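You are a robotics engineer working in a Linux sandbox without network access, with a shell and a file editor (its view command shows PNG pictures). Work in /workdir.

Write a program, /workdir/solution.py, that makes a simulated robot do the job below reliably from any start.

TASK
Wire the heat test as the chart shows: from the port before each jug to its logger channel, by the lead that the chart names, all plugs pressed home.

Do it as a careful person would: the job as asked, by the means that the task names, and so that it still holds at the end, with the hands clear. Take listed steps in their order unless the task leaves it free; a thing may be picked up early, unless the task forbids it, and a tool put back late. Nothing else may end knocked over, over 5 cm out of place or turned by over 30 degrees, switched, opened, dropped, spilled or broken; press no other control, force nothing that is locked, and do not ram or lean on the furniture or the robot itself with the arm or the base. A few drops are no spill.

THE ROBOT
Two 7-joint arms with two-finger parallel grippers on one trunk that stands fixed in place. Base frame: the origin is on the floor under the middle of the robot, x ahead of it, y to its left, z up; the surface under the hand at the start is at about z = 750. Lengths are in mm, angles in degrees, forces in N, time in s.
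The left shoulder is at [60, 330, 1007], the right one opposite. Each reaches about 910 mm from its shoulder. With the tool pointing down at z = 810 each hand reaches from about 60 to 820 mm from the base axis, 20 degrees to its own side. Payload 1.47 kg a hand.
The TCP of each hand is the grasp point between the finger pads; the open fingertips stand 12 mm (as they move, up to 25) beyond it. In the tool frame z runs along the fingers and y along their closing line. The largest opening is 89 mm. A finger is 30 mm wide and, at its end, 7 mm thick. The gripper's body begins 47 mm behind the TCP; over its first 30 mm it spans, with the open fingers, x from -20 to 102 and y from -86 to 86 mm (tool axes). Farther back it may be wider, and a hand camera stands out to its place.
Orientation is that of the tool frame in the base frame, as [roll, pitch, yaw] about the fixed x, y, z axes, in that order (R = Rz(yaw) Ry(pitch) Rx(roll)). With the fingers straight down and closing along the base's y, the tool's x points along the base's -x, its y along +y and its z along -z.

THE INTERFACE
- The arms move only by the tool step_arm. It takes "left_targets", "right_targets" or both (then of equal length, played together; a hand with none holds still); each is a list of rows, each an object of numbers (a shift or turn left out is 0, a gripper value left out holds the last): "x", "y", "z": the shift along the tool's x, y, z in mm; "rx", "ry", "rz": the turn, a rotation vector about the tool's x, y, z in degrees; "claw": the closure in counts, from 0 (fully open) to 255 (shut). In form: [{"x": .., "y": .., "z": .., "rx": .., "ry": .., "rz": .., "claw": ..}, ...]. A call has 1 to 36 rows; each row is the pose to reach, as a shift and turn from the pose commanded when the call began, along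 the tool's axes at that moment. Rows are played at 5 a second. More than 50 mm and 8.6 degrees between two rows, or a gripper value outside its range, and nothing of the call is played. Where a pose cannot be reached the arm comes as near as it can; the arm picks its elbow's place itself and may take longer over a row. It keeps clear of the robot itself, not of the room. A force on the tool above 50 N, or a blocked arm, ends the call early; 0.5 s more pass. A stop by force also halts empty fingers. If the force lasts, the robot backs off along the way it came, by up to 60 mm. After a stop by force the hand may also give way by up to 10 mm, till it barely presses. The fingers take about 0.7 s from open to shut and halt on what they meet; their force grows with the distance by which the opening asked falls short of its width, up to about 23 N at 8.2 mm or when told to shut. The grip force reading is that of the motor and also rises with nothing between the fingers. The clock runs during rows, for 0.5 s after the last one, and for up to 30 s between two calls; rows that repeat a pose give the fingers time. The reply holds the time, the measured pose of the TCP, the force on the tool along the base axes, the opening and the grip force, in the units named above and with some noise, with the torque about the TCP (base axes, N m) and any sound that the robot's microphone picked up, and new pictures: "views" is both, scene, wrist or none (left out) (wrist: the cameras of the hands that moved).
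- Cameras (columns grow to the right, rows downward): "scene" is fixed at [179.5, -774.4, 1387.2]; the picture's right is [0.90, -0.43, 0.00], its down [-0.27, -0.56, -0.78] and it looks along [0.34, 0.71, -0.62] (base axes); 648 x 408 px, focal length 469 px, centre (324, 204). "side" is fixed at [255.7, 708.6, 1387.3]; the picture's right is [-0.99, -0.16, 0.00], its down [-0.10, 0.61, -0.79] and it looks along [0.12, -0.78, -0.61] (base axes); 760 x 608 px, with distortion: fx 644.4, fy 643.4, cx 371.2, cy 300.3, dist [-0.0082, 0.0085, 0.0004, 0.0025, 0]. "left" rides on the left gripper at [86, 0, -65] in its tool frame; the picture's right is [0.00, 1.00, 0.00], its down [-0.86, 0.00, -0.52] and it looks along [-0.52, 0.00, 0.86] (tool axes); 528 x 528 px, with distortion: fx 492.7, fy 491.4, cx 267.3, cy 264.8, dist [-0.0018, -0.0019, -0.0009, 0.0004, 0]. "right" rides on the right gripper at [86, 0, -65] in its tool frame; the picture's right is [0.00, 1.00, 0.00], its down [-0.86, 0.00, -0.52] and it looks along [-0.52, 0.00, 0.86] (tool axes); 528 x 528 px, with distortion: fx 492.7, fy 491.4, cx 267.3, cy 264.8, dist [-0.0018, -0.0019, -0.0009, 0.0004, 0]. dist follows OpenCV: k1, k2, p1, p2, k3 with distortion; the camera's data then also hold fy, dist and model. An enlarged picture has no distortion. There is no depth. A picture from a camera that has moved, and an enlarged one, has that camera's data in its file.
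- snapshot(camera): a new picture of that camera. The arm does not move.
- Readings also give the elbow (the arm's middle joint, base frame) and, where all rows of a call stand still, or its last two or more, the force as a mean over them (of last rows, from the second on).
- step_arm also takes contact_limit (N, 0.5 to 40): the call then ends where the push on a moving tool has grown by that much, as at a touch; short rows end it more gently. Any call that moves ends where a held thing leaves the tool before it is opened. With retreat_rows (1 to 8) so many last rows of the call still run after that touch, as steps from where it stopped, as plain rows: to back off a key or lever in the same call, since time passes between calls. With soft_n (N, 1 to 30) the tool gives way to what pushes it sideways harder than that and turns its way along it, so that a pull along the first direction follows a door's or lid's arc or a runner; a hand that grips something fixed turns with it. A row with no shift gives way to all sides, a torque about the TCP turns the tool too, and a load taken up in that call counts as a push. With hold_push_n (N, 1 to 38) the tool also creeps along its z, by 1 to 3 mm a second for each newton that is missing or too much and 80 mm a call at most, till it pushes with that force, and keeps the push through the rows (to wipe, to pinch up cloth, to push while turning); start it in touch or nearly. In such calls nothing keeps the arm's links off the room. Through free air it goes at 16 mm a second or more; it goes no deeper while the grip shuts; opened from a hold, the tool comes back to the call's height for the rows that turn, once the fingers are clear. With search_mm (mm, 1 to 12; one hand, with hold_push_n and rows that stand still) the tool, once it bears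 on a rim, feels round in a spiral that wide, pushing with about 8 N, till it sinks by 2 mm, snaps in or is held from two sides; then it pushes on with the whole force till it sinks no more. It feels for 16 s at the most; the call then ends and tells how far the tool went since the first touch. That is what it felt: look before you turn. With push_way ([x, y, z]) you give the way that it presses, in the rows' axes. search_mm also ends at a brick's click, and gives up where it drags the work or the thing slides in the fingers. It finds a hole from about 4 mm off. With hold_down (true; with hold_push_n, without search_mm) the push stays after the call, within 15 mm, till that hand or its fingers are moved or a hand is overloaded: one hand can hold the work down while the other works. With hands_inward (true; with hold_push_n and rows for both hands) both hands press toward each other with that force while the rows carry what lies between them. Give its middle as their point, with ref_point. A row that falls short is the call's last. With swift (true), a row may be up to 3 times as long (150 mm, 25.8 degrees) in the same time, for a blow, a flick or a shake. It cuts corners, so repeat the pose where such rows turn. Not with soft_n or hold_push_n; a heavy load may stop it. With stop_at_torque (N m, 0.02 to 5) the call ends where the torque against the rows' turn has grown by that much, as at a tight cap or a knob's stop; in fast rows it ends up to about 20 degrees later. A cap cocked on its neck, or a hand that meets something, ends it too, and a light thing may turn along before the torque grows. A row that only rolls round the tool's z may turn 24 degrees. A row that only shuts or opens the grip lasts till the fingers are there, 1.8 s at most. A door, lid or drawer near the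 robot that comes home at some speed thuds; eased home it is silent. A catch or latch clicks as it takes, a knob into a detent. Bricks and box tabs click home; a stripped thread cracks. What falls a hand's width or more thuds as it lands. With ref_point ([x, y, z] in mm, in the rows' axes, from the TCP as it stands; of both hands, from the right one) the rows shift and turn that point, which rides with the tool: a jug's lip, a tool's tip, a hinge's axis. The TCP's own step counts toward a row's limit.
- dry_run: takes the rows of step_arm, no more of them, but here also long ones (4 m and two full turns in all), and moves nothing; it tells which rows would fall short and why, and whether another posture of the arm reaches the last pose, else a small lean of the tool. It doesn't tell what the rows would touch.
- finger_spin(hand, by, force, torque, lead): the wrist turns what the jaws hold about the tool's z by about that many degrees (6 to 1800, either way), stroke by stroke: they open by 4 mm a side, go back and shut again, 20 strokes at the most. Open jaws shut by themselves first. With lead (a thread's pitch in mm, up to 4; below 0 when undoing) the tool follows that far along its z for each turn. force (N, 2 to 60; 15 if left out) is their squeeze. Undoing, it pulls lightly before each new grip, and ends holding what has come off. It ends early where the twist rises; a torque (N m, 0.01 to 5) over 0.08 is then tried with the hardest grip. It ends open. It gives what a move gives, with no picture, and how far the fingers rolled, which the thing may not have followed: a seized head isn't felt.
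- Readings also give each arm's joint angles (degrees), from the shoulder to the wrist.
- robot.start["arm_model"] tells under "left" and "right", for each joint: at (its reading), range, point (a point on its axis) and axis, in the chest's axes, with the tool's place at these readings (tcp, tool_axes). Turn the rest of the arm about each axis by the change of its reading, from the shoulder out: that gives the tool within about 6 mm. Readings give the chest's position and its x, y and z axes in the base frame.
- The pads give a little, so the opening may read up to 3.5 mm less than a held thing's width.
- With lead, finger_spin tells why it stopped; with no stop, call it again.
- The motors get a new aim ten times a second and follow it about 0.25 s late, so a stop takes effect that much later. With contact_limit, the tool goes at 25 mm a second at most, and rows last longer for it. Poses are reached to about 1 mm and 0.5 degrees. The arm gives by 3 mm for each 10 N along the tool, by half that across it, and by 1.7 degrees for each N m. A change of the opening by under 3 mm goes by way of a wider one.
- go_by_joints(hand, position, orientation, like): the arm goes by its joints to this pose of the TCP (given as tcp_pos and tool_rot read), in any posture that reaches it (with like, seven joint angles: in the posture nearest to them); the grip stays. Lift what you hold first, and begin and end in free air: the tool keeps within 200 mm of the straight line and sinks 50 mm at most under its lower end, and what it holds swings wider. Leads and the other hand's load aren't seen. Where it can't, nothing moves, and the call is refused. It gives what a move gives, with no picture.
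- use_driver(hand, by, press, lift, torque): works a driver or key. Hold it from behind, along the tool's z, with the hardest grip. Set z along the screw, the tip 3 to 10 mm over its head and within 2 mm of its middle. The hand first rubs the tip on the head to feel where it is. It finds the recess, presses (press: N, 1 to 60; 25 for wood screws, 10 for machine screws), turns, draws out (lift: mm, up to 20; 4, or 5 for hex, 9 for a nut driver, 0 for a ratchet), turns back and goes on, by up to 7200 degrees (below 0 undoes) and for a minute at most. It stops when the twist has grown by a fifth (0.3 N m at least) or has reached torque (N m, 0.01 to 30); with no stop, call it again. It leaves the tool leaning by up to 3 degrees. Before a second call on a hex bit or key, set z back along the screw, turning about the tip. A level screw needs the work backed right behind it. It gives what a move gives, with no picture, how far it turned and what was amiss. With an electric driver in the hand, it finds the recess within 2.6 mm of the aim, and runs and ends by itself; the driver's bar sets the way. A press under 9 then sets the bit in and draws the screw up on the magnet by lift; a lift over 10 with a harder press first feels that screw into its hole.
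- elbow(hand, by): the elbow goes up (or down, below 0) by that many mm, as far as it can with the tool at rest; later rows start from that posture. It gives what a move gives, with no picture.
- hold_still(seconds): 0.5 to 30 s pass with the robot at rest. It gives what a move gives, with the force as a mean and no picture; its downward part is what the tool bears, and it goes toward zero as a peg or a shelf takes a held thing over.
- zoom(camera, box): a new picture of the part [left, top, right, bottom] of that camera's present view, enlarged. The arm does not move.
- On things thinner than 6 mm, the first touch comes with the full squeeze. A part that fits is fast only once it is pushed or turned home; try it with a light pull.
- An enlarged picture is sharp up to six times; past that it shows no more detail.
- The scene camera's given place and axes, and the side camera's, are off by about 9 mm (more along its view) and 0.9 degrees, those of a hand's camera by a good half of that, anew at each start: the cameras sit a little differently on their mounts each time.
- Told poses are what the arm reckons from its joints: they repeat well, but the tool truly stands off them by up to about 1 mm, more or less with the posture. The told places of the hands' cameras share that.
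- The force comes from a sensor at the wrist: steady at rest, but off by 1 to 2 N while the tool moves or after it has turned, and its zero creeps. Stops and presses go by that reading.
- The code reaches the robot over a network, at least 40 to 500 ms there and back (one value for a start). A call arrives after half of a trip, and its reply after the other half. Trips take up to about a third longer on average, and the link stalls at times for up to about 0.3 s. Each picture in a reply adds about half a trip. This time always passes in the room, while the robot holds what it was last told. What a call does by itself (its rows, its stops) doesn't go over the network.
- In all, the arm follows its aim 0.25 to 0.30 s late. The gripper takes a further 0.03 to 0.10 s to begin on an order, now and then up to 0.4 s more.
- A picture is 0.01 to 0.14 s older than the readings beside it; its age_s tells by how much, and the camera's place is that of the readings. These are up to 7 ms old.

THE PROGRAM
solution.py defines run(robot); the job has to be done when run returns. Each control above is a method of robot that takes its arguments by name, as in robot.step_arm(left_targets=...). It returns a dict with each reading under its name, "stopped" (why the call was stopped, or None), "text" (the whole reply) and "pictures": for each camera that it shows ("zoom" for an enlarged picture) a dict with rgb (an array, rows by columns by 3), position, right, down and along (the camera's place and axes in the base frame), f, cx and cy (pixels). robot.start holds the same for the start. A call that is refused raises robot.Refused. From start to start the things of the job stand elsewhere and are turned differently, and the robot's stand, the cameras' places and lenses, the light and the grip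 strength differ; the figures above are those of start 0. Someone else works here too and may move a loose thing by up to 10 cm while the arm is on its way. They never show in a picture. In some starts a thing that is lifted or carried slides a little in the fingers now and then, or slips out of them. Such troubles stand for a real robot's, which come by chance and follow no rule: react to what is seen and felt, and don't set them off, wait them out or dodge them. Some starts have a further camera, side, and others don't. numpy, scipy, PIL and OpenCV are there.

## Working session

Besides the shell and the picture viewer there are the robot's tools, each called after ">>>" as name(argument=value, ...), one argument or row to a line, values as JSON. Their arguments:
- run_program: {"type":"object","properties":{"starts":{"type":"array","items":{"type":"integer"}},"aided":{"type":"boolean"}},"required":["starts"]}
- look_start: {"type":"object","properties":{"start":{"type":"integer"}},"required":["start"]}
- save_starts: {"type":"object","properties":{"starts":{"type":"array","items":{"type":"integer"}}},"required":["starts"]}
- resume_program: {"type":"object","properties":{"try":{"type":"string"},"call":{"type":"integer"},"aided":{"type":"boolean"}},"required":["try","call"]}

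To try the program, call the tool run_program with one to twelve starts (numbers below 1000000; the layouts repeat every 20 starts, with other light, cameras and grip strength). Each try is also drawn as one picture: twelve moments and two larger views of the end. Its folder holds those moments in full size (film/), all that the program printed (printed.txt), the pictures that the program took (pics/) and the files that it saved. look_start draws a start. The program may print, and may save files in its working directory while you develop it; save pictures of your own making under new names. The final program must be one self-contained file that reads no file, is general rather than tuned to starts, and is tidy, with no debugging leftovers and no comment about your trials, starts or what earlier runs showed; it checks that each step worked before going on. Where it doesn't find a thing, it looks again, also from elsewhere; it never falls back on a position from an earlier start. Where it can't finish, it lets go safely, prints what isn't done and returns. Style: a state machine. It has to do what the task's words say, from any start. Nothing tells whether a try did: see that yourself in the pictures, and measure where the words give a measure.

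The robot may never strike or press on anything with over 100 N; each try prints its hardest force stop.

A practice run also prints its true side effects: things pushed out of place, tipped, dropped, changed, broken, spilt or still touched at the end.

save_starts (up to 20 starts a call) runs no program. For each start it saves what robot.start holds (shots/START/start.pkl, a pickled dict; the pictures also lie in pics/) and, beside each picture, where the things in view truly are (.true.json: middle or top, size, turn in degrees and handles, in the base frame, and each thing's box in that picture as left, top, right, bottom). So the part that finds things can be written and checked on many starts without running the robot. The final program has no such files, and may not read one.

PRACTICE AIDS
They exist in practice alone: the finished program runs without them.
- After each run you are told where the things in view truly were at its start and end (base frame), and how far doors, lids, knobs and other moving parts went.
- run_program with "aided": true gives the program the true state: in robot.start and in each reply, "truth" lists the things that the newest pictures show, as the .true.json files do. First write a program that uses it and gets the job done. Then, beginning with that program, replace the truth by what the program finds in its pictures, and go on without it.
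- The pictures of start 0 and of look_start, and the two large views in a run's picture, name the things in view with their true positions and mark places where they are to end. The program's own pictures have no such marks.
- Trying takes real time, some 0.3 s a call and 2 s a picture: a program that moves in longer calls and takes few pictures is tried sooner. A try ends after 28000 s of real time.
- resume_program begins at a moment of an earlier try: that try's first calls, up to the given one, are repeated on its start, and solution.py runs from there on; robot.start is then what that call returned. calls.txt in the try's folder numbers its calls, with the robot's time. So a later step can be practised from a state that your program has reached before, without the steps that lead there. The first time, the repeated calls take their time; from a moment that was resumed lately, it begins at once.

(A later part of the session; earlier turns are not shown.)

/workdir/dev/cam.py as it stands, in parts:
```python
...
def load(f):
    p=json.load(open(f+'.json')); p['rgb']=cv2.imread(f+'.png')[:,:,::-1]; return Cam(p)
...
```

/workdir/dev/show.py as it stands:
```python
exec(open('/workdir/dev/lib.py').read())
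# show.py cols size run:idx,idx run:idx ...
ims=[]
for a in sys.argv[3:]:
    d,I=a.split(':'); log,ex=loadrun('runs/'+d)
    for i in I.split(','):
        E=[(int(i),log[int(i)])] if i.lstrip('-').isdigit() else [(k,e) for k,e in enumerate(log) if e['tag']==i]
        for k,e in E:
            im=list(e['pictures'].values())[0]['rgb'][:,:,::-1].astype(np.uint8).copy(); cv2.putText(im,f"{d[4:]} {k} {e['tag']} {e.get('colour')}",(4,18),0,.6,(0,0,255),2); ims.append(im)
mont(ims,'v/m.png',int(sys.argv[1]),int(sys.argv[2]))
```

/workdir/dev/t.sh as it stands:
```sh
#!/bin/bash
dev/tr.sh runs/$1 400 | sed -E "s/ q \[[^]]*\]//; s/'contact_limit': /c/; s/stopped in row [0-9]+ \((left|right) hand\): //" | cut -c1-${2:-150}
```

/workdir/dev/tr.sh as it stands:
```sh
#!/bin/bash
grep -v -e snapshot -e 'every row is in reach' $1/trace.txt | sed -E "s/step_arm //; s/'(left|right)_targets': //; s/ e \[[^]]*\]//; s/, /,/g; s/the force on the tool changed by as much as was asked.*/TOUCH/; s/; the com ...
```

```bash
cd /workdir; head -40 runs/020_start32/printed.txt | cut -c1-300; dev/t.sh 020_start32 150 | awk '/== choose/{n++} n>=1' | grep -v 'fit white' | head -150
```

```text
Not done: the yellow lead is not home in channel 2.
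Not done: the white lead is not home in channel 5.
Not done: the white lead is not home in its jug's port.
Not done: the orange lead is not home in its jug's port.
survey read choose 
orange OK; orange OK; purple OK; purple close_in plan aim pinch drag back_off choose 
purple close_in plan aim pinch drag back_off choose 
purple close_in plan aim choose 
purple close_in plan aim pinch drag back_off lay_down choose 
purple close_in plan aim choose 
purple close_in plan aim choose 
purple close_in plan aim choose 
purple close_in plan aim pinch drag back_off lay_down choose 
white OK; white close_in plan aim pinch lift carry align back_off lay_down choose 
white close_in plan aim pinch lift carry align back_off lay_down choose 
white close_in plan aim pinch lift carry align back_off lay_down choose 
white close_in plan aim pinch lift carry align back_off lay_down choose 
white close_in plan aim pinch lift carry align back_off lay_down choose 
white close_in plan aim pinch lift carry align back_off lay_down choose 
white close_in plan aim pinch lift carry align back_off lay_down choose 
white close_in plan aim pinch lift carry align back_off lay_down choose 
yellow OK; yellow close_in plan aim pinch lift lay_down choose 
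yellow close_in plan aim pinch lift carry align enter press release verify regrip release verify withdraw choose 
yellow close_in plan choose 
yellow close_in plan choose 
purple close_in plan aim pinch drag back_off choose 
purple OK; white close_in plan aim choose 
white close_in choose 
white close_in plan choose 
white close_in plan aim pinch lift carry align back_off lay_down choose 
white close_in plan aim pinch lift lay_down choose 
white close_in plan aim choose 
white close_in plan aim choose 
yellow close_in plan aim pinch drag back_off choose 
yellow close_in plan aim pinch drag back_off choose 
yellow close_in plan aim pinch drag back_off choose 
yellow close_in plan aim pinch lift carry align back_off lay_down choose 
yellow close_in plan aim pinch drag back_off choose 
yellow close_in plan aim choose 
yellow close_in plan aim pinch back_off choose 
== choose None right None 
== find orange right None 
39 go_by_joints right {} t 66.7 [357.9,-158.8,1049.9] [-179.9,-31.1,-89.6] F [0.7,0.4,-1.1] w 44.8 
41 right {2} t 68.4 [358.1,-159.9,1050.0] [-180.0,-31.1,-89.9] F [0.6,0.7,-1.0] w 88.8 
     fit yellow [-192.8 -169.3    6.8] head -96 tilt 88.2 s 1.19 moved [-0.1  1.5 -0.7] err [-0.4  1.5 -1. ] tilt 89
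     fit yellow [-189.1 -140.     8.1] head 89 tilt 90.7 s 1.07 moved [-3.2  1.   0.6] err [ 2.5 20.9  0.2] tilt 89
     fit yellow [-192.8 -169.     6.1] head -96 tilt 87.7 s 1.2 moved [ -7.3 -10.2  -1.4] err [-0.5  1.8 -1.6] tilt 89
     fit yellow [-189.3 -140.3    9.6] head 89 tilt 94.4 s 1.08 moved [7.8 5.6 2.1] err [ 2.3 20.6  1.3] tilt 89
     fit yellow [-189.3 -169.7    7.3] head -86 tilt 88.5 s 1.05 moved [-10.4   0.4  -0.2] err [ 2.2  1.1 -0.5] tilt 89
     fit orange [-147.3 -194.2    7.3] head -96 tilt 90.1 s 1.16 moved [-0.7  0.6 -0.2] err [0.1 1.8 0.4] tilt 90
     fit orange [-143.9 -164.8    8.5] head 88 tilt 93.5 s 0.82 moved [0.1 0.2 1. ] err [ 2.7 21.2  1.3] tilt 90
     fit orange [-146.7 -190.6    6.4] head -95 tilt 89.3 s 0.87 moved [-0.6 -9.6 -1.1] err [ 0.6  5.4 -0.4] tilt 90
== close_in orange right 8 
44 right {8} t 73.9 [318.1,-2.3,847.5] [179.9,-45.5,-96.6] F [0.6,0.8,-1.2] w 22.7 
     fit orange [-146.4 -194.5    9.1] head -97 tilt 89.4 s 1.09 moved [ 0.9 -0.3  1.8] err [1.  1.5 2.3] tilt 90
== plan orange right 8 
48 right {5} t 77.6 [375.7,-81.3,800.1] [-179.9,-44.9,-96.5] F [0.8,0.7,-1.3] w 22.7 
== aim orange right 8 
     fit orange [-145.9 -194.9    7.2] head -97 tilt 89.3 s 1.18 moved [ 0.6 -0.4 -0.3] err [1.6 1.1 0.4] tilt 90
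== pinch orange right 8 
50 right {9,c3} t 81.0 [375.4,-79.9,784.5] [-179.9,-44.9,-97.0] F [0.1,0.0,0.0] w 22.7 
51 right {1} t 82.4 [375.4,-79.9,784.7] [-179.8,-44.8,-97.0] F [0.0,0.0,-0.1] w 15.7 
52 right {6,c3} t 84.6 [375.6,-81.1,778.6] [179.8,-45.0,-96.4] F [0.0,0.0,0.4] w 15.7 ["TOUCH
53 right {1} t 85.9 [375.6,-81.2,778.7] [179.7,-45.0,-96.4] F [0.0,0.0,0.1] w 14.7 
== lift orange right 8 
54 right {3} t 87.4 [376.9,-66.4,828.9] [179.8,-45.0,-96.4] F [-0.1,0.0,-0.4] w 14.7 
== carry orange right 8 
56 right {22} t 93.3 [459.1,-81.8,899.9] [-179.9,44.7,173.0] F [-0.9,-0.8,0.6] w 14.7 
57 right {4} t 95.0 [469.5,-76.3,874.0] [179.9,45.2,158.4] F [-1.1,-0.6,1.1] w 14.7 
== align orange right 8 
58 go_by_joints left {} t 98.0 [578.5,139.1,1035.0] [179.9,23.6,68.3] F [0.0,-0.3,-0.1] w 45.1 
59 left {2} t 100.1 [578.6,137.9,1035.1] [-180.0,23.9,68.0] F [0.2,-0.1,-0.2] w 45.1 
60 zoom left {'box': [176,176,352,352]} 2.99 times; it has an f,cx and cy of its own pic 13
61 go_by_joints left {} t 103.7 [364.4,650.7,1052.2] [179.9,-21.0,119.9] F [-0.3,-0.2,0.0] w 45.1 
     fit orange [ -27.5 -165.    89.3] head 129 tilt 1.6 s 0.88 moved [-0.1  0.3 -1.3] err [0.4 0.3 0.4] tilt 1
     mouth [-0.3 -0.5 -0.3] held [-8.8 -0.1 21.8] 43.3
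== enter orange right 8 
63 right {4,c6} t 106.2 [468.5,-75.2,857.2] [-178.7,46.6,158.8] F [0.1,0.1,0.1] w 14.7 
64 right {9,c11} t 108.9 [468.1,-75.2,844.6] [-178.4,46.8,159.4] F [0.3,-2.3,0.5] w 14.7 
== press orange right 8 
65 right {4} t 110.6 [467.9,-75.3,841.1] [-178.6,46.8,159.3] F [-0.3,-1.5,2.9] w 14.7 
66 right {4} t 112.4 [467.9,-75.4,838.1] [-178.6,46.8,159.3] F [-0.4,-1.7,3.9] w 14.7 
67 right {4} t 114.1 [468.0,-75.7,834.8] [-178.7,46.8,159.2] F [-0.7,-1.7,5.9] w 14.7 
68 right {4} t 115.8 [468.3,-75.6,832.8] [-179.0,47.1,159.0] F [-0.5,-1.3,10.0] w 14.7 
69 right {4} t 117.5 [468.6,-75.5,828.9] [-179.0,47.2,158.9] F [0.2,-1.5,9.9] w 14.7 
70 right {4} t 119.3 [468.7,-76.0,824.5] [-179.1,47.1,158.9] F [-0.1,-0.4,9.4] w 14.7 
71 right {4} t 121.0 [468.7,-76.1,821.7] [-179.1,47.1,158.9] F [-0.6,-0.4,11.1] w 14.7 ['heard: snap']
72 right {4} t 122.7 [468.7,-76.0,821.6] [-179.0,47.4,158.9] F [-1.4,-1.6,15.1] w 14.7 
73 right {4} t 124.5 [468.7,-76.4,821.6] [-179.4,47.3,158.9] F [1.5,0.4,8.4] w 14.7 
== release orange right 8 
74 right {1} t 126.2 [468.7,-76.3,821.6] [-179.4,47.3,158.8] F [-0.1,0.0,-0.2] w 20.8 
75 right {4} t 128.0 [438.3,-63.8,858.9] [-178.5,46.1,159.5] F [0.0,0.1,0.0] w 20.8 
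== verify orange right 8 
     fit orange [ -28.7 -165.5   38.5] head -90 tilt 0.1 s 1.17 moved [-0.3 -0.  -3.2] err [0.1 0.9 0.6] tilt 1
== withdraw orange right 8 
77 right {6} t 130.8 [440.1,-64.3,972.1] [-178.4,46.7,159.1] F [-0.1,0.2,-0.1] w 20.8 
78 dry_run right {6} right hand would fall short: row 6 (row 6: joint 3,5 at its end (1 is at the shoulder); short by 40.0 mm and 12.0 degrees; anothe
79 go_by_joints right {} t 136.6 [308.0,-45.0,1168.5] [179.9,-0.9,-139.8] F [0.6,0.7,-0.5] w 20.8 
80 right {1} t 138.3 [308.2,-44.4,1168.4] [-180.0,-1.4,-139.8] F [0.7,0.9,-1.0] w 88.3 
== choose orange right 8 
== find orange right None 
81 go_by_joints right {} t 140.8 [363.4,-651.6,1051.9] [-180.0,-21.2,-120.1] F [1.2,0.9,-0.9] w 88.3 
82 go_by_joints left {} t 143.5 [356.4,321.6,1050.4] [179.9,-31.4,90.2] F [0.0,-0.2,0.0] w 45.1 
84 left {2} t 145.2 [356.7,321.7,1049.3] [179.8,-30.9,90.3] F [-0.1,0.0,0.0] w 88.3 
     fit yellow [-202.8  407.9    8.2] head 92 tilt 91.5 s 1.12 moved [-0.8  0.9  0.7] err [0.1 0.7 1.2] tilt 90
     fit yellow [-202.3  377.9    7.3] head -92 tilt 87.2 s 0.91 moved [-2.3 -1.1 -0.2] err [  0.7 -19.3   0.6] tilt 90
     fit yellow [-201.4  403.3    6.2] head 86 tilt 81.5 s 0.88 moved [-2.1  8.6 -1.3] err [ 1.  -3.8  0.1] tilt 90
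     fit orange [-94.3 302.1   7.5] head 79 tilt 89.3 s 1.14 moved [ 1.   1.3 -0. ] err [ 0.8  0.4 -0.4] tilt 90
     fit orange [-99.8 272.7   7.7] head -97 tilt 90.3 s 0.89 moved [-1.2  1.4  0.2] err [ -3.  -19.2  -0.2] tilt 90
     fit purple [-139.   318.3    6.8] head 104 tilt 87.1 s 1.12 moved [-0.4 -0.5 -0.7] err [ 0.3  0.4 -0.8] tilt 90
== close_in orange left 0 
87 left {7} t 150.8 [464.0,269.6,849.8] [-179.8,-44.4,78.9] F [-0.1,0.0,-0.4] w 23.2 
     fit orange [-94.8 301.6   8.4] head 79 tilt 90.6 s 1.07 moved [-0.4 -0.6  0.9] err [ 0.4 -0.2  0.4] tilt 90
== plan orange left 0 
91 left {5} t 154.5 [415.4,350.7,800.9] [-179.5,-44.9,78.8] F [-0.1,-0.1,-0.2] w 23.2 
== aim orange left 0 
     fit orange [-95.1 301.2   7.1] head 80 tilt 88.8 s 1.15 moved [-0.3 -0.3 -0.4] err [ 0.1 -0.5 -0.7] tilt 90
== pinch orange left 0 
93 left {10,c3} t 158.1 [415.1,349.7,783.9] [179.8,-45.0,79.8] F [-0.2,0.2,0.1] w 23.2 
94 left {1} t 159.5 [415.2,349.8,784.0] [179.7,-45.0,79.8] F [0.0,0.2,0.1] w 16.0 
95 left {6,c3} t 161.7 [415.7,349.7,778.6] [179.8,-45.0,79.8] F [0.1,-0.5,0.2] w 16.0 ["TOUCH
96 left {1} t 163.1 [415.5,349.9,778.6] [179.8,-45.0,79.8] F [0.0,0.2,-0.1] w 14.7 
== lift orange left 0 
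97 left {3} t 164.7 [412.1,334.6,828.8] [179.7,-45.0,79.8] F [0.1,-0.2,-0.4] w 14.7 
== carry orange left 0 
99 left {19} t 170.1 [499.2,167.4,890.1] [179.9,44.7,147.9] F [0.0,-0.2,-0.4] w 14.7 
== align orange left 0 
100 go_by_joints right {} t 172.6 [390.7,-46.0,1051.4] [-179.8,23.7,-121.7] F [0.7,0.9,-1.0] w 88.3 
101 right {2} t 174.0 [391.1,-47.5,1051.5] [179.9,24.0,-121.8] F [0.7,1.3,-0.8] w 88.3 
102 zoom right {'box': [176,176,352,352]} 2.99 times; it has an f,cx and cy of its own pic 19
103 go_by_joints right {} t 177.9 [364.0,-650.0,1052.5] [179.9,-21.2,-120.1] F [1.0,0.9,-1.0] w 88.3 
     fit orange [ -0.8  74.6 105.8] head 156 tilt 2.2 s 0.87 moved [-0.4  0.2 -1.7] err [0.3 0.1 0.9] tilt 1
     mouth [-0.2 -0.5  0.2] held [-8.3  0.1 22. ] 43.1
== enter orange left 0 
105 left {4,c6} t 181.2 [497.1,166.8,874.1] [179.6,47.0,147.8] F [0.1,0.1,0.0] w 14.7 
106 left {10,c11} t 184.2 [496.8,168.6,860.4] [179.7,47.0,148.4] F [0.6,-0.1,0.3] w 14.7 
== press orange left 0 
107 left {4} t 185.9 [497.0,168.5,858.2] [179.6,47.1,148.3] F [0.3,0.3,2.5] w 14.7 
108 left {4} t 187.6 [497.7,168.2,854.4] [179.5,47.2,148.2] F [0.1,0.4,4.1] w 14.7 
109 left {4} t 189.3 [497.6,168.0,850.9] [179.4,47.3,148.2] F [0.9,0.7,4.3] w 14.7 
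110 left {4} t 191.1 [498.2,167.8,848.7] [179.3,47.6,148.0] F [-0.2,0.2,8.6] w 14.7 
111 left {4} t 192.8 [499.0,167.6,845.1] [179.4,47.9,148.1] F [0.9,-0.3,8.9] w 14.7 
112 left {4} t 194.5 [498.9,167.4,841.8] [179.4,47.9,148.1] F [0.9,-0.6,8.8] w 14.7 
113 left {4} t 196.2 [499.0,167.2,837.9] [179.4,47.9,148.0] F [1.0,-0.5,8.9] w 14.7 ['heard: snap']
114 left {4} t 198.0 [499.0,167.1,837.5] [179.3,47.9,148.0] F [-0.1,0.2,11.6] w 14.7 
115 left {4} t 199.7 [499.0,167.1,837.5] [179.4,47.7,148.0] F [-0.1,-0.7,7.8] w 14.7 
== release orange left 0 
116 left {1} t 201.4 [498.9,167.1,837.5] [179.4,47.8,147.9] F [0.0,-0.1,-0.2] w 20.8 
117 left {4} t 203.2 [470.1,185.8,875.4] [179.5,46.1,148.1] F [0.0,-0.5,-0.2] w 20.8 
== verify orange left 0 
     fit orange [ 0.  74.3 54.5] head 90 tilt 0.1 s 1.2 moved [ 0.2 -0.2 -3.7] err [-0.   0.8  0.6] tilt 0
== withdraw orange left 0 
119 left {6} t 206.1 [471.0,183.5,989.1] [179.6,46.6,147.7] F [-0.2,-0.4,-0.3] w 20.8 
121 left {7} t 209.0 [306.6,207.1,1167.8] [180.0,-0.8,140.2] F [-0.4,-0.3,-0.2] w 88.3 
== choose orange left 0 
== find purple left None 
122 go_by_joints left {} t 212.0 [363.9,650.3,1052.0] [-179.9,-21.2,120.1] F [0.3,0.1,0.0] w 88.3 
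123 go_by_joints right {} t 214.3 [357.7,-156.8,1049.4] [-179.8,-31.2,-90.0] F [1.0,1.1,-1.1] w 88.3 
125 right {2} t 216.8 [358.6,-161.5,1050.5] [179.6,-31.4,-89.6] F [1.2,1.0,-1.4] w 88.3 
     fit yellow [-192.7 -169.5    7.3] head -96 tilt 89.1 s 1.18 moved [-0.1  1.2 -0.2] err [-0.4  1.3 -0.6] tilt 89
     fit yellow [-188.2 -140.5    8.3] head 86 tilt 91.5 s 1.11 moved [-0.3  0.5  0.8] err [ 3.2 20.3  0.2] tilt 89
     fit yellow [-189.3 -170.     6.8] head -87 tilt 87.1 s 1.05 moved [-3.8 -9.2 -0.7] err [ 2.3  0.8 -0.9] tilt 89
     fit yellow [-192.9 -168.6    5.2] head -98 tilt 84.7 s 1.18 moved [  4.3 -10.5  -2.3] err [-0.4  2.2 -2.2] tilt 89
     fit yellow [-189.5 -140.4    7.8] head 89 tilt 91.1 s 1.09 moved [11.6  3.5  0.3] err [ 2.1 20.4 -0.2] tilt 89
128 right {3} t 220.4 [357.9,-224.1,1054.6] [-179.6,-43.0,-90.1] F [1.4,0.7,-1.3] w 88.3 
131 right {5} t 223.8 [357.8,-122.8,1047.5] [179.8,-13.2,-89.7] F [1.0,0.6,-1.1] w 88.3 
     fit yellow [-192.3 -169.5    7.1] head -96 tilt 88.8 s 1.18 moved [ 0.3  1.3 -0.4] err [ 0.   1.3 -0.7] tilt 89
     fit yellow [-189.1 -140.5    8.3] head 88 tilt 93.1 s 1.1 moved [0.9 0.5 0.8] err [ 2.4 20.4  0.1] tilt 89
     fit yellow [-192.4 -169.2    6.5] head -96 tilt 87.6 s 1.18 moved [ -6.9 -10.4  -1. ] err [-0.   1.6 -1.2] tilt 89
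     fit yellow [-188.  -102.2    6.6] head 96 tilt 88.4 s 0.72 moved [ 0.5 -3.  -0.9] err [ 4.  58.6 -1.2] tilt 89
     fit yellow [-190.5 -160.9    6.3] head -99 tilt 87.3 s 0.82 moved [ 6.7 -4.8 -1.2] err [ 2.1  9.8 -1.4] tilt 89
133 go_by_joints right {} t 228.6 [364.2,-650.1,1052.0] [-179.8,-21.3,-119.9] F [0.9,0.8,-1.2] w 88.3 
134 go_by_joints left {} t 231.2 [356.6,321.6,1050.0] [-179.9,-31.4,90.3] F [0.2,-0.1,-0.1] w 88.3 
136 left {2} t 232.9 [356.6,321.7,1050.1] [179.9,-30.9,90.3] F [0.0,-0.1,-0.2] w 88.3 
     fit yellow [-202.9  407.5    8.4] head 92 tilt 92.1 s 1.13 moved [-0.9  0.5  0.9] err [0.  0.3 1.3] tilt 90
     fit yellow [-202.3  377.8    7. ] head -92 tilt 86.0 s 0.93 moved [-2.3  2.8 -0.5] err [  0.7 -19.4   0.5] tilt 90
     fit yellow [-201.6  398.9    7.2] head 85 tilt 89.1 s 0.73 moved [-2.3  4.1 -0.3] err [ 0.7 -8.3  0.3] tilt 90
     fit yellow [-202.4  378.1    6.1] head -92 tilt 85.8 s 0.93 moved [ 4.3 -7.1 -1.4] err [  0.6 -19.1  -0.4] tilt 90
     fit purple [-136.1  315.8    7.1] head 96 tilt 87.9 s 1.1 moved [ 0.4 -1.  -0.4] err [ 0.4 -0.2 -0.6] tilt 90
== close_in purple left 3 
139 left {7} t 238.3 [454.5,302.9,852.7] [179.8,-43.1,95.9] F [0.1,-0.1,-0.3] w 23.7 
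     fit purple [-137.1  315.7    8.3] head 97 tilt 90.5 s 1.03 moved [-1.  -0.1  1.2] err [-0.4 -0.3  0.3] tilt 90
== plan purple left 3 
143 left {5} t 242.8 [383.4,362.7,799.9] [-179.9,-44.9,97.0] F [-0.1,-0.3,-0.3] w 23.7 
== aim purple left 3 
     fit purple [-136.8  315.7    7.3] head 96 tilt 89.3 s 1.08 moved [ 0.3  0.1 -0.2] err [-0.3 -0.2 -0.5] tilt 90
== pinch purple left 3 
145 left {9,c3} t 246.2 [382.4,364.3,784.0] [-179.8,-45.0,96.2] F [-0.3,0.1,0.0] w 23.7 
146 left {1} t 247.5 [382.4,364.4,784.1] [-179.8,-44.9,96.2] F [-0.2,0.1,-0.2] w 16.3 
147 left {6,c3} t 249.7 [382.8,363.7,778.7] [-179.8,-45.0,95.8] F [0.1,0.0,0.4] w 16.3 ["TOUCH
```

```bash
cd /workdir && python - <<'E'
import pickle
log,ex=pickle.load(open('runs/020_start32/log.pkl','rb'))
print(' '.join('%d%s%s'%(i,e['tag'][:2],(e['colour'] or '-')[0].upper()) for i,e in enumerate(log[:150])))
E
python dev/show.py 4 450 020_start32:10,11,22,24,31,32,33,34,35,36,37,38
```

```text
0su- 1su- 2su- 3su- 4su- 5su- 6su- 7su- 8su- 9su- 10fiO 11clO 12aiO 13alO 14alO 15veO 16fiO 17clO 18aiO 19alO 20alO 21veO 22fiP 23fiP 24fiP 25fiP 26clP 27aiP 28alP 29alP 30veP 31fiP 32clP 33aiP 34fiP 35clP 36aiP 37fiP 38clP 39aiP 40fiP 41clP 42aiP 43fiP 44clP 45aiP 46fiP 47clP 48aiP 49fiP 50clP 51aiP 52fiP 53clP 54aiP 55fiW 56clW 57aiW 58alW 59alW 60veW 61fiW 62clW 63aiW 64alW 65alW 66fiW 67clW 68aiW 69alW 70alW 71fiW 72clW 73aiW 74alW 75alW 76fiW 77clW 78aiW 79alW 80alW 81fiW 82clW 83aiW 84alW 85alW 86fiW 87clW 88aiW 89alW 90alW 91fiW 92clW 93aiW 94alW 95alW 96fiW 97clW 98aiW 99alW 100alW 101fiY 102clY 103aiY 104alY 105alY 106veY 107fiY 108clY 109aiY 110fiY 111clY 112aiY 113alY 114alY 115veY 116veY 117fiY 118fiY 119fiY 120clY 121fiY 122fiY 123fiY 124clY 125fiP 126clP 127aiP 128fiP 129clP 130aiP 131alP 132alP 133veP 134fiW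 135fiW 136fiW 137fiW 138fiW 139fiW 140fiW 141clW 142aiW 143fiW 144fiW 145fiW 146fiW 147fiW 148fiW 149clW
```

View /workdir/v/m.png

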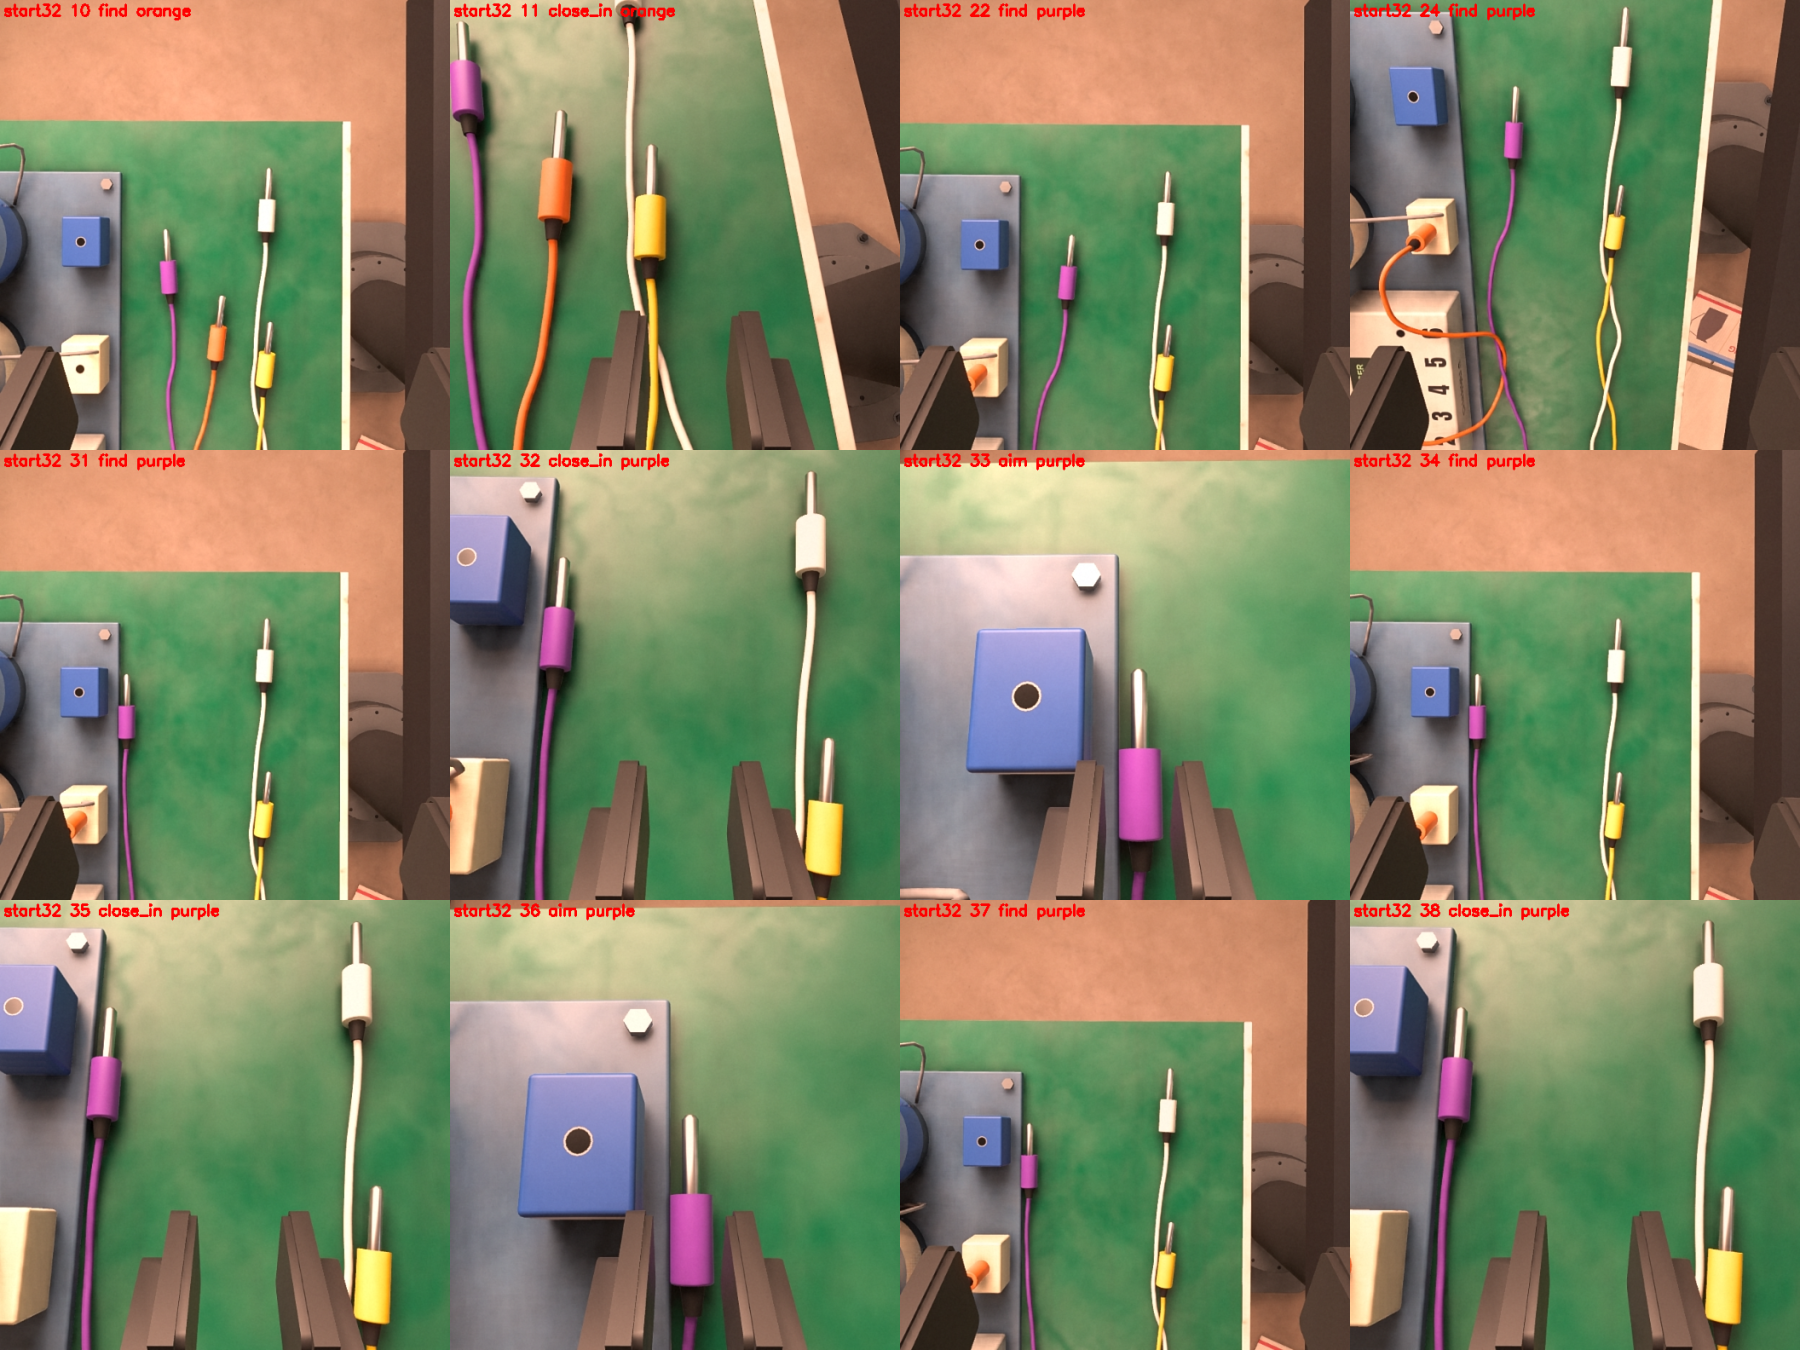

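```bash
cd /workdir && dev/t.sh 020_start32 140 > /tmp/t.txt; awk '/== aim purple right/{n++} n==1' /tmp/t.txt | head -14; awk '/== aim purple right/{n++} n==2' /tmp/t.txt | head -12; awk '/== aim purple right/{n++} n==4' /tmp/t.txt | head -18; awk '/== align white right/{n++} n==1' /tmp/t.txt | head -14;  awk '/^==/{s=$0} /passed its limit/{print s; print}' runs/020_start32/trace.txt | sed -E "s/ q \[[^]]*\] e \[[^]]*\]//; s/'stops so far[^']*', //"| cut -c1-250
```

```text
== aim purple right 9 Grasp(along=-15.5,lean=45.0,facing=1,roll=0,spare=4.5)
     fit purple [ -60.7 -261.6    7.2] head -90 tilt 89.5 s 0.88 moved [ 1.3 -0.3 -0.3] err [2.4 0.8 0.3] tilt 90
== pinch purple right 9 
186 right {10,c3} t 319.2 [457.7,-147.7,800.2] [-179.6,-44.7,-90.4] F [-0.9,-1.3,3.4] w 19.2 ["TOUCH
187 right {1} t 320.8 [457.4,-147.4,800.0] [-179.7,-44.8,-90.1] F [0.2,-1.9,3.8] w 16.3 
188 right {16,c3} t 322.6 [458.3,-147.3,798.5] [-179.3,-44.4,-90.3] F [-0.5,-1.1,4.1] w 16.3 ["TOUCH
== drag purple right 9 
189 right {9,c8} t 325.5 [426.5,-145.9,799.6] [179.4,-45.2,-89.2] F [0.2,0.3,-0.1] w 16.3 
== back_off purple right 9 
190 right {1} t 326.8 [426.4,-145.8,799.4] [179.4,-45.3,-89.1] F [-0.1,0.1,0.0] w 21.1 
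== choose purple right 9 
== find purple right None 
191 right {10} t 329.8 [426.7,-146.1,1030.2] [179.4,-45.1,-89.1] F [-0.1,0.1,-0.2] w 21.1 
192 go_by_joints right {} t 331.5 [357.3,-159.3,1050.1] [-179.6,-31.2,-89.9] F [0.0,0.2,0.1] w 21.1 
== aim purple right 9 Grasp(along=-15.5,lean=45.0,facing=1,roll=0,spare=4.5)
     fit purple [ -60.8 -261.7    7.2] head -89 tilt 89.7 s 0.87 moved [ 0.9 -0.3 -0.3] err [2.3 0.6 0.3] tilt 90
== pinch purple right 9 
203 right {10,c3} t 348.9 [457.0,-146.6,800.4] [-179.9,-44.4,-90.1] F [0.7,-0.9,2.8] w 19.5 ["TOUCH
204 right {1} t 350.1 [457.1,-146.8,800.2] [-179.8,-44.7,-90.0] F [1.1,-1.3,3.5] w 15.7 
205 right {16,c3} t 351.9 [457.7,-146.9,799.4] [-179.6,-44.4,-90.3] F [-0.1,-0.9,3.5] w 15.7 ["TOUCH
== drag purple right 9 
206 right {9,c8} t 354.6 [427.2,-147.5,799.8] [-179.9,-45.4,-89.5] F [0.2,0.3,0.0] w 15.7 
== back_off purple right 9 
207 right {1} t 355.9 [427.3,-147.2,799.7] [-179.9,-45.4,-89.5] F [0.0,0.2,-0.2] w 20.8 
== choose purple right 9 
== find purple right None 
== aim purple right 9 Grasp(along=27,lean=45,facing=-1,roll=0,spare=6)
     fit purple [ -63.6 -259.7    6.9] head -90 tilt 87.7 s 0.74 moved [-1.6  1.7 -0.6] err [-0.4  2.6  0.2] tilt 90
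== pinch purple right 9 
234 right {11,c3} t 417.0 [455.7,-224.2,802.9] [179.9,-45.2,89.6] F [-0.3,0.0,1.3] w 11.5 ["TOUCH
235 right {1} t 418.3 [456.1,-225.5,802.8] [180.0,-45.2,89.4] F [0.1,0.1,-0.1] w 6.7 
236 right {18,c3} t 419.8 [456.1,-225.4,802.3] [180.0,-45.2,89.5] F [0.1,0.1,0.1] w 6.7 ["TOUCH
== drag purple right 9 
237 right {9,c8} t 422.5 [425.6,-224.6,803.9] [180.0,-45.2,89.4] F [0.1,0.0,0.0] w 6.7 
== back_off purple right 9 
238 right {4} t 424.2 [398.2,-224.5,839.0] [-179.5,-45.1,89.1] F [0.1,-0.2,0.1] w 6.7 
== lay_down purple right 9 
239 dry_run right {13} right hand would fall short: row 5,6,7,8,9,10,11,12,13 (row 5: joint 3,5,7 at its end (1 is at the shoulder); short b
240 dry_run right {13} right hand would fall short: row 5,6,7,8,9,10,11,12,13 (row 5: joint 3,5,7 at its end (1 is at the shoulder); short b
241 dry_run right {13} right hand would fall short: row 5,6,7,8,9,10,11,12,13 (row 5: joint 3,5,7 at its end (1 is at the shoulder); short b
242 dry_run right {13} right hand would fall short: row 5,6,7,8,9,10,11,12,13 (row 5: joint 3,5,7 at its end (1 is at the shoulder); short b
243 dry_run right {13} right hand would fall short: row 5,6,7,8,9,10,11,12,13 (row 5: joint 3,5,7 at its end (1 is at the shoulder); short b
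244 dry_run right {13} right hand would fall short: row 5,6,7,8,9,10,11,12,13 (row 5: joint 3,5,7 at its end (1 is at the shoulder); short b
245 dry_run right {13} right hand would fall short: row 5,6,7,8,9,10,11,12,13 (row 5: joint 3,5,7 at its end (1 is at the shoulder); short b
== align white right 4 
403 go_by_joints left {} t 732.1 [389.7,238.6,1051.0] [-179.9,23.8,122.5] F [0.1,0.1,-0.1] w 88.8 
404 left {2} t 733.4 [390.7,239.0,1051.2] [-179.9,23.8,122.0] F [-0.1,0.2,0.0] w 88.8 
405 zoom left {'box': [176,176,352,352]} 2.99 times; it has an f,cx and cy of its own pic 64
406 go_by_joints left {} t 737.2 [363.8,650.2,1052.6] [-179.9,-21.0,120.1] F [0.0,0.0,-0.3] w 88.8 
     fit white [  1.7 -45.2 107.7] head 176 tilt 2.2 s 0.56 moved [-0.8 -0.1 -0.6] err [ 1.3  0.3 -0.3] tilt 1
     mouth [ 0.7 -1.   0.1] held [-8.8 -0.2 21.3] 42.7
== back_off white right 4 
408 right {8} t 740.5 [397.9,24.7,926.9] [179.8,45.5,-148.2] F [-0.7,-0.8,0.9] w 14.7 
== lay_down white right 4 
410 right {16} t 745.4 [332.6,-136.6,805.1] [180.0,-43.1,-88.4] F [0.1,-0.1,0.2] w 14.7 
411 right {12,c3} t 748.5 [332.5,-136.4,779.7] [179.8,-42.6,-88.3] F [-0.1,-0.5,0.1] w 14.7 ["TOUCH
412 right {1} t 749.8 [332.5,-136.4,779.8] [179.8,-42.6,-88.3] F [0.3,0.1,0.0] w 23.7 
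== choose white right 4 
== find yellow left None 
1051 go_by_joints left {} t 1916.4 [567.0, 208.5, 992.0] [-176.6, 16.1, -87.5] F [0.6, 0.9, -2.3] w 25.6 ['stopped (left hand): the force on the tool passed its limit at 64 N (the readings are from after the stop); the commanded pose is now the measu
== find yellow right None 
1099 step_arm right {'right_targets': 10} t 2013.9 [328.4, -33.8, 980.0] [179.0, -43.3, -88.6] F [0.7, -0.2, 1.1] w 23.7 ['heard: pop', 'stopped in row 10 (right hand): the force on the tool passed its limit at 74 N (the readings are from after the s
== find white right None 
1183 go_by_joints right {} t 2166.6 [370.6, -86.8, 1040.6] [-178.4, -25.0, -88.5] F [8.1, 27.7, -15.3] w 13.1 ['stopped (right hand): the force on the tool passed its limit at 71 N (the readings are from after the stop); the commanded pose is now the
== find white right None 
1185 step_arm right {'right_targets': 3} t 2168.3 [360.0, -96.9, 1038.2] [178.6, -26.0, -81.9] F [6.4, 26.0, -14.6] w 68.8 ['stopped in row 3 (right hand): the force on the tool passed its limit at 59 N (the readings are from after the stop); the com
== find white right None 
1187 step_arm right {'right_targets': 5} t 2170.1 [353.5, -103.6, 1037.2] [177.4, -28.5, -76.5] F [5.2, 24.6, -13.8] w 89.3 ['stopped in row 3 (right hand): the force on the tool passed its limit at 65 N (the readings are from after the stop); the co
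== find white right None 
1189 step_arm right {'right_targets': 4} t 2172.1 [355.6, -120.2, 1043.8] [179.5, -16.0, -86.7] F [1.6, -0.4, 0.1] w 88.8 ['heard: thud, thud', 'stopped in row 4 (right hand): the force on the tool passed its limit at 58 N (the readings are from afte
```

```bash
cd /workdir && python dev/show.py 4 450 020_start32:65,110,112,113,114,115,116,119,120,124,142,149
```

```text
(no output)
```

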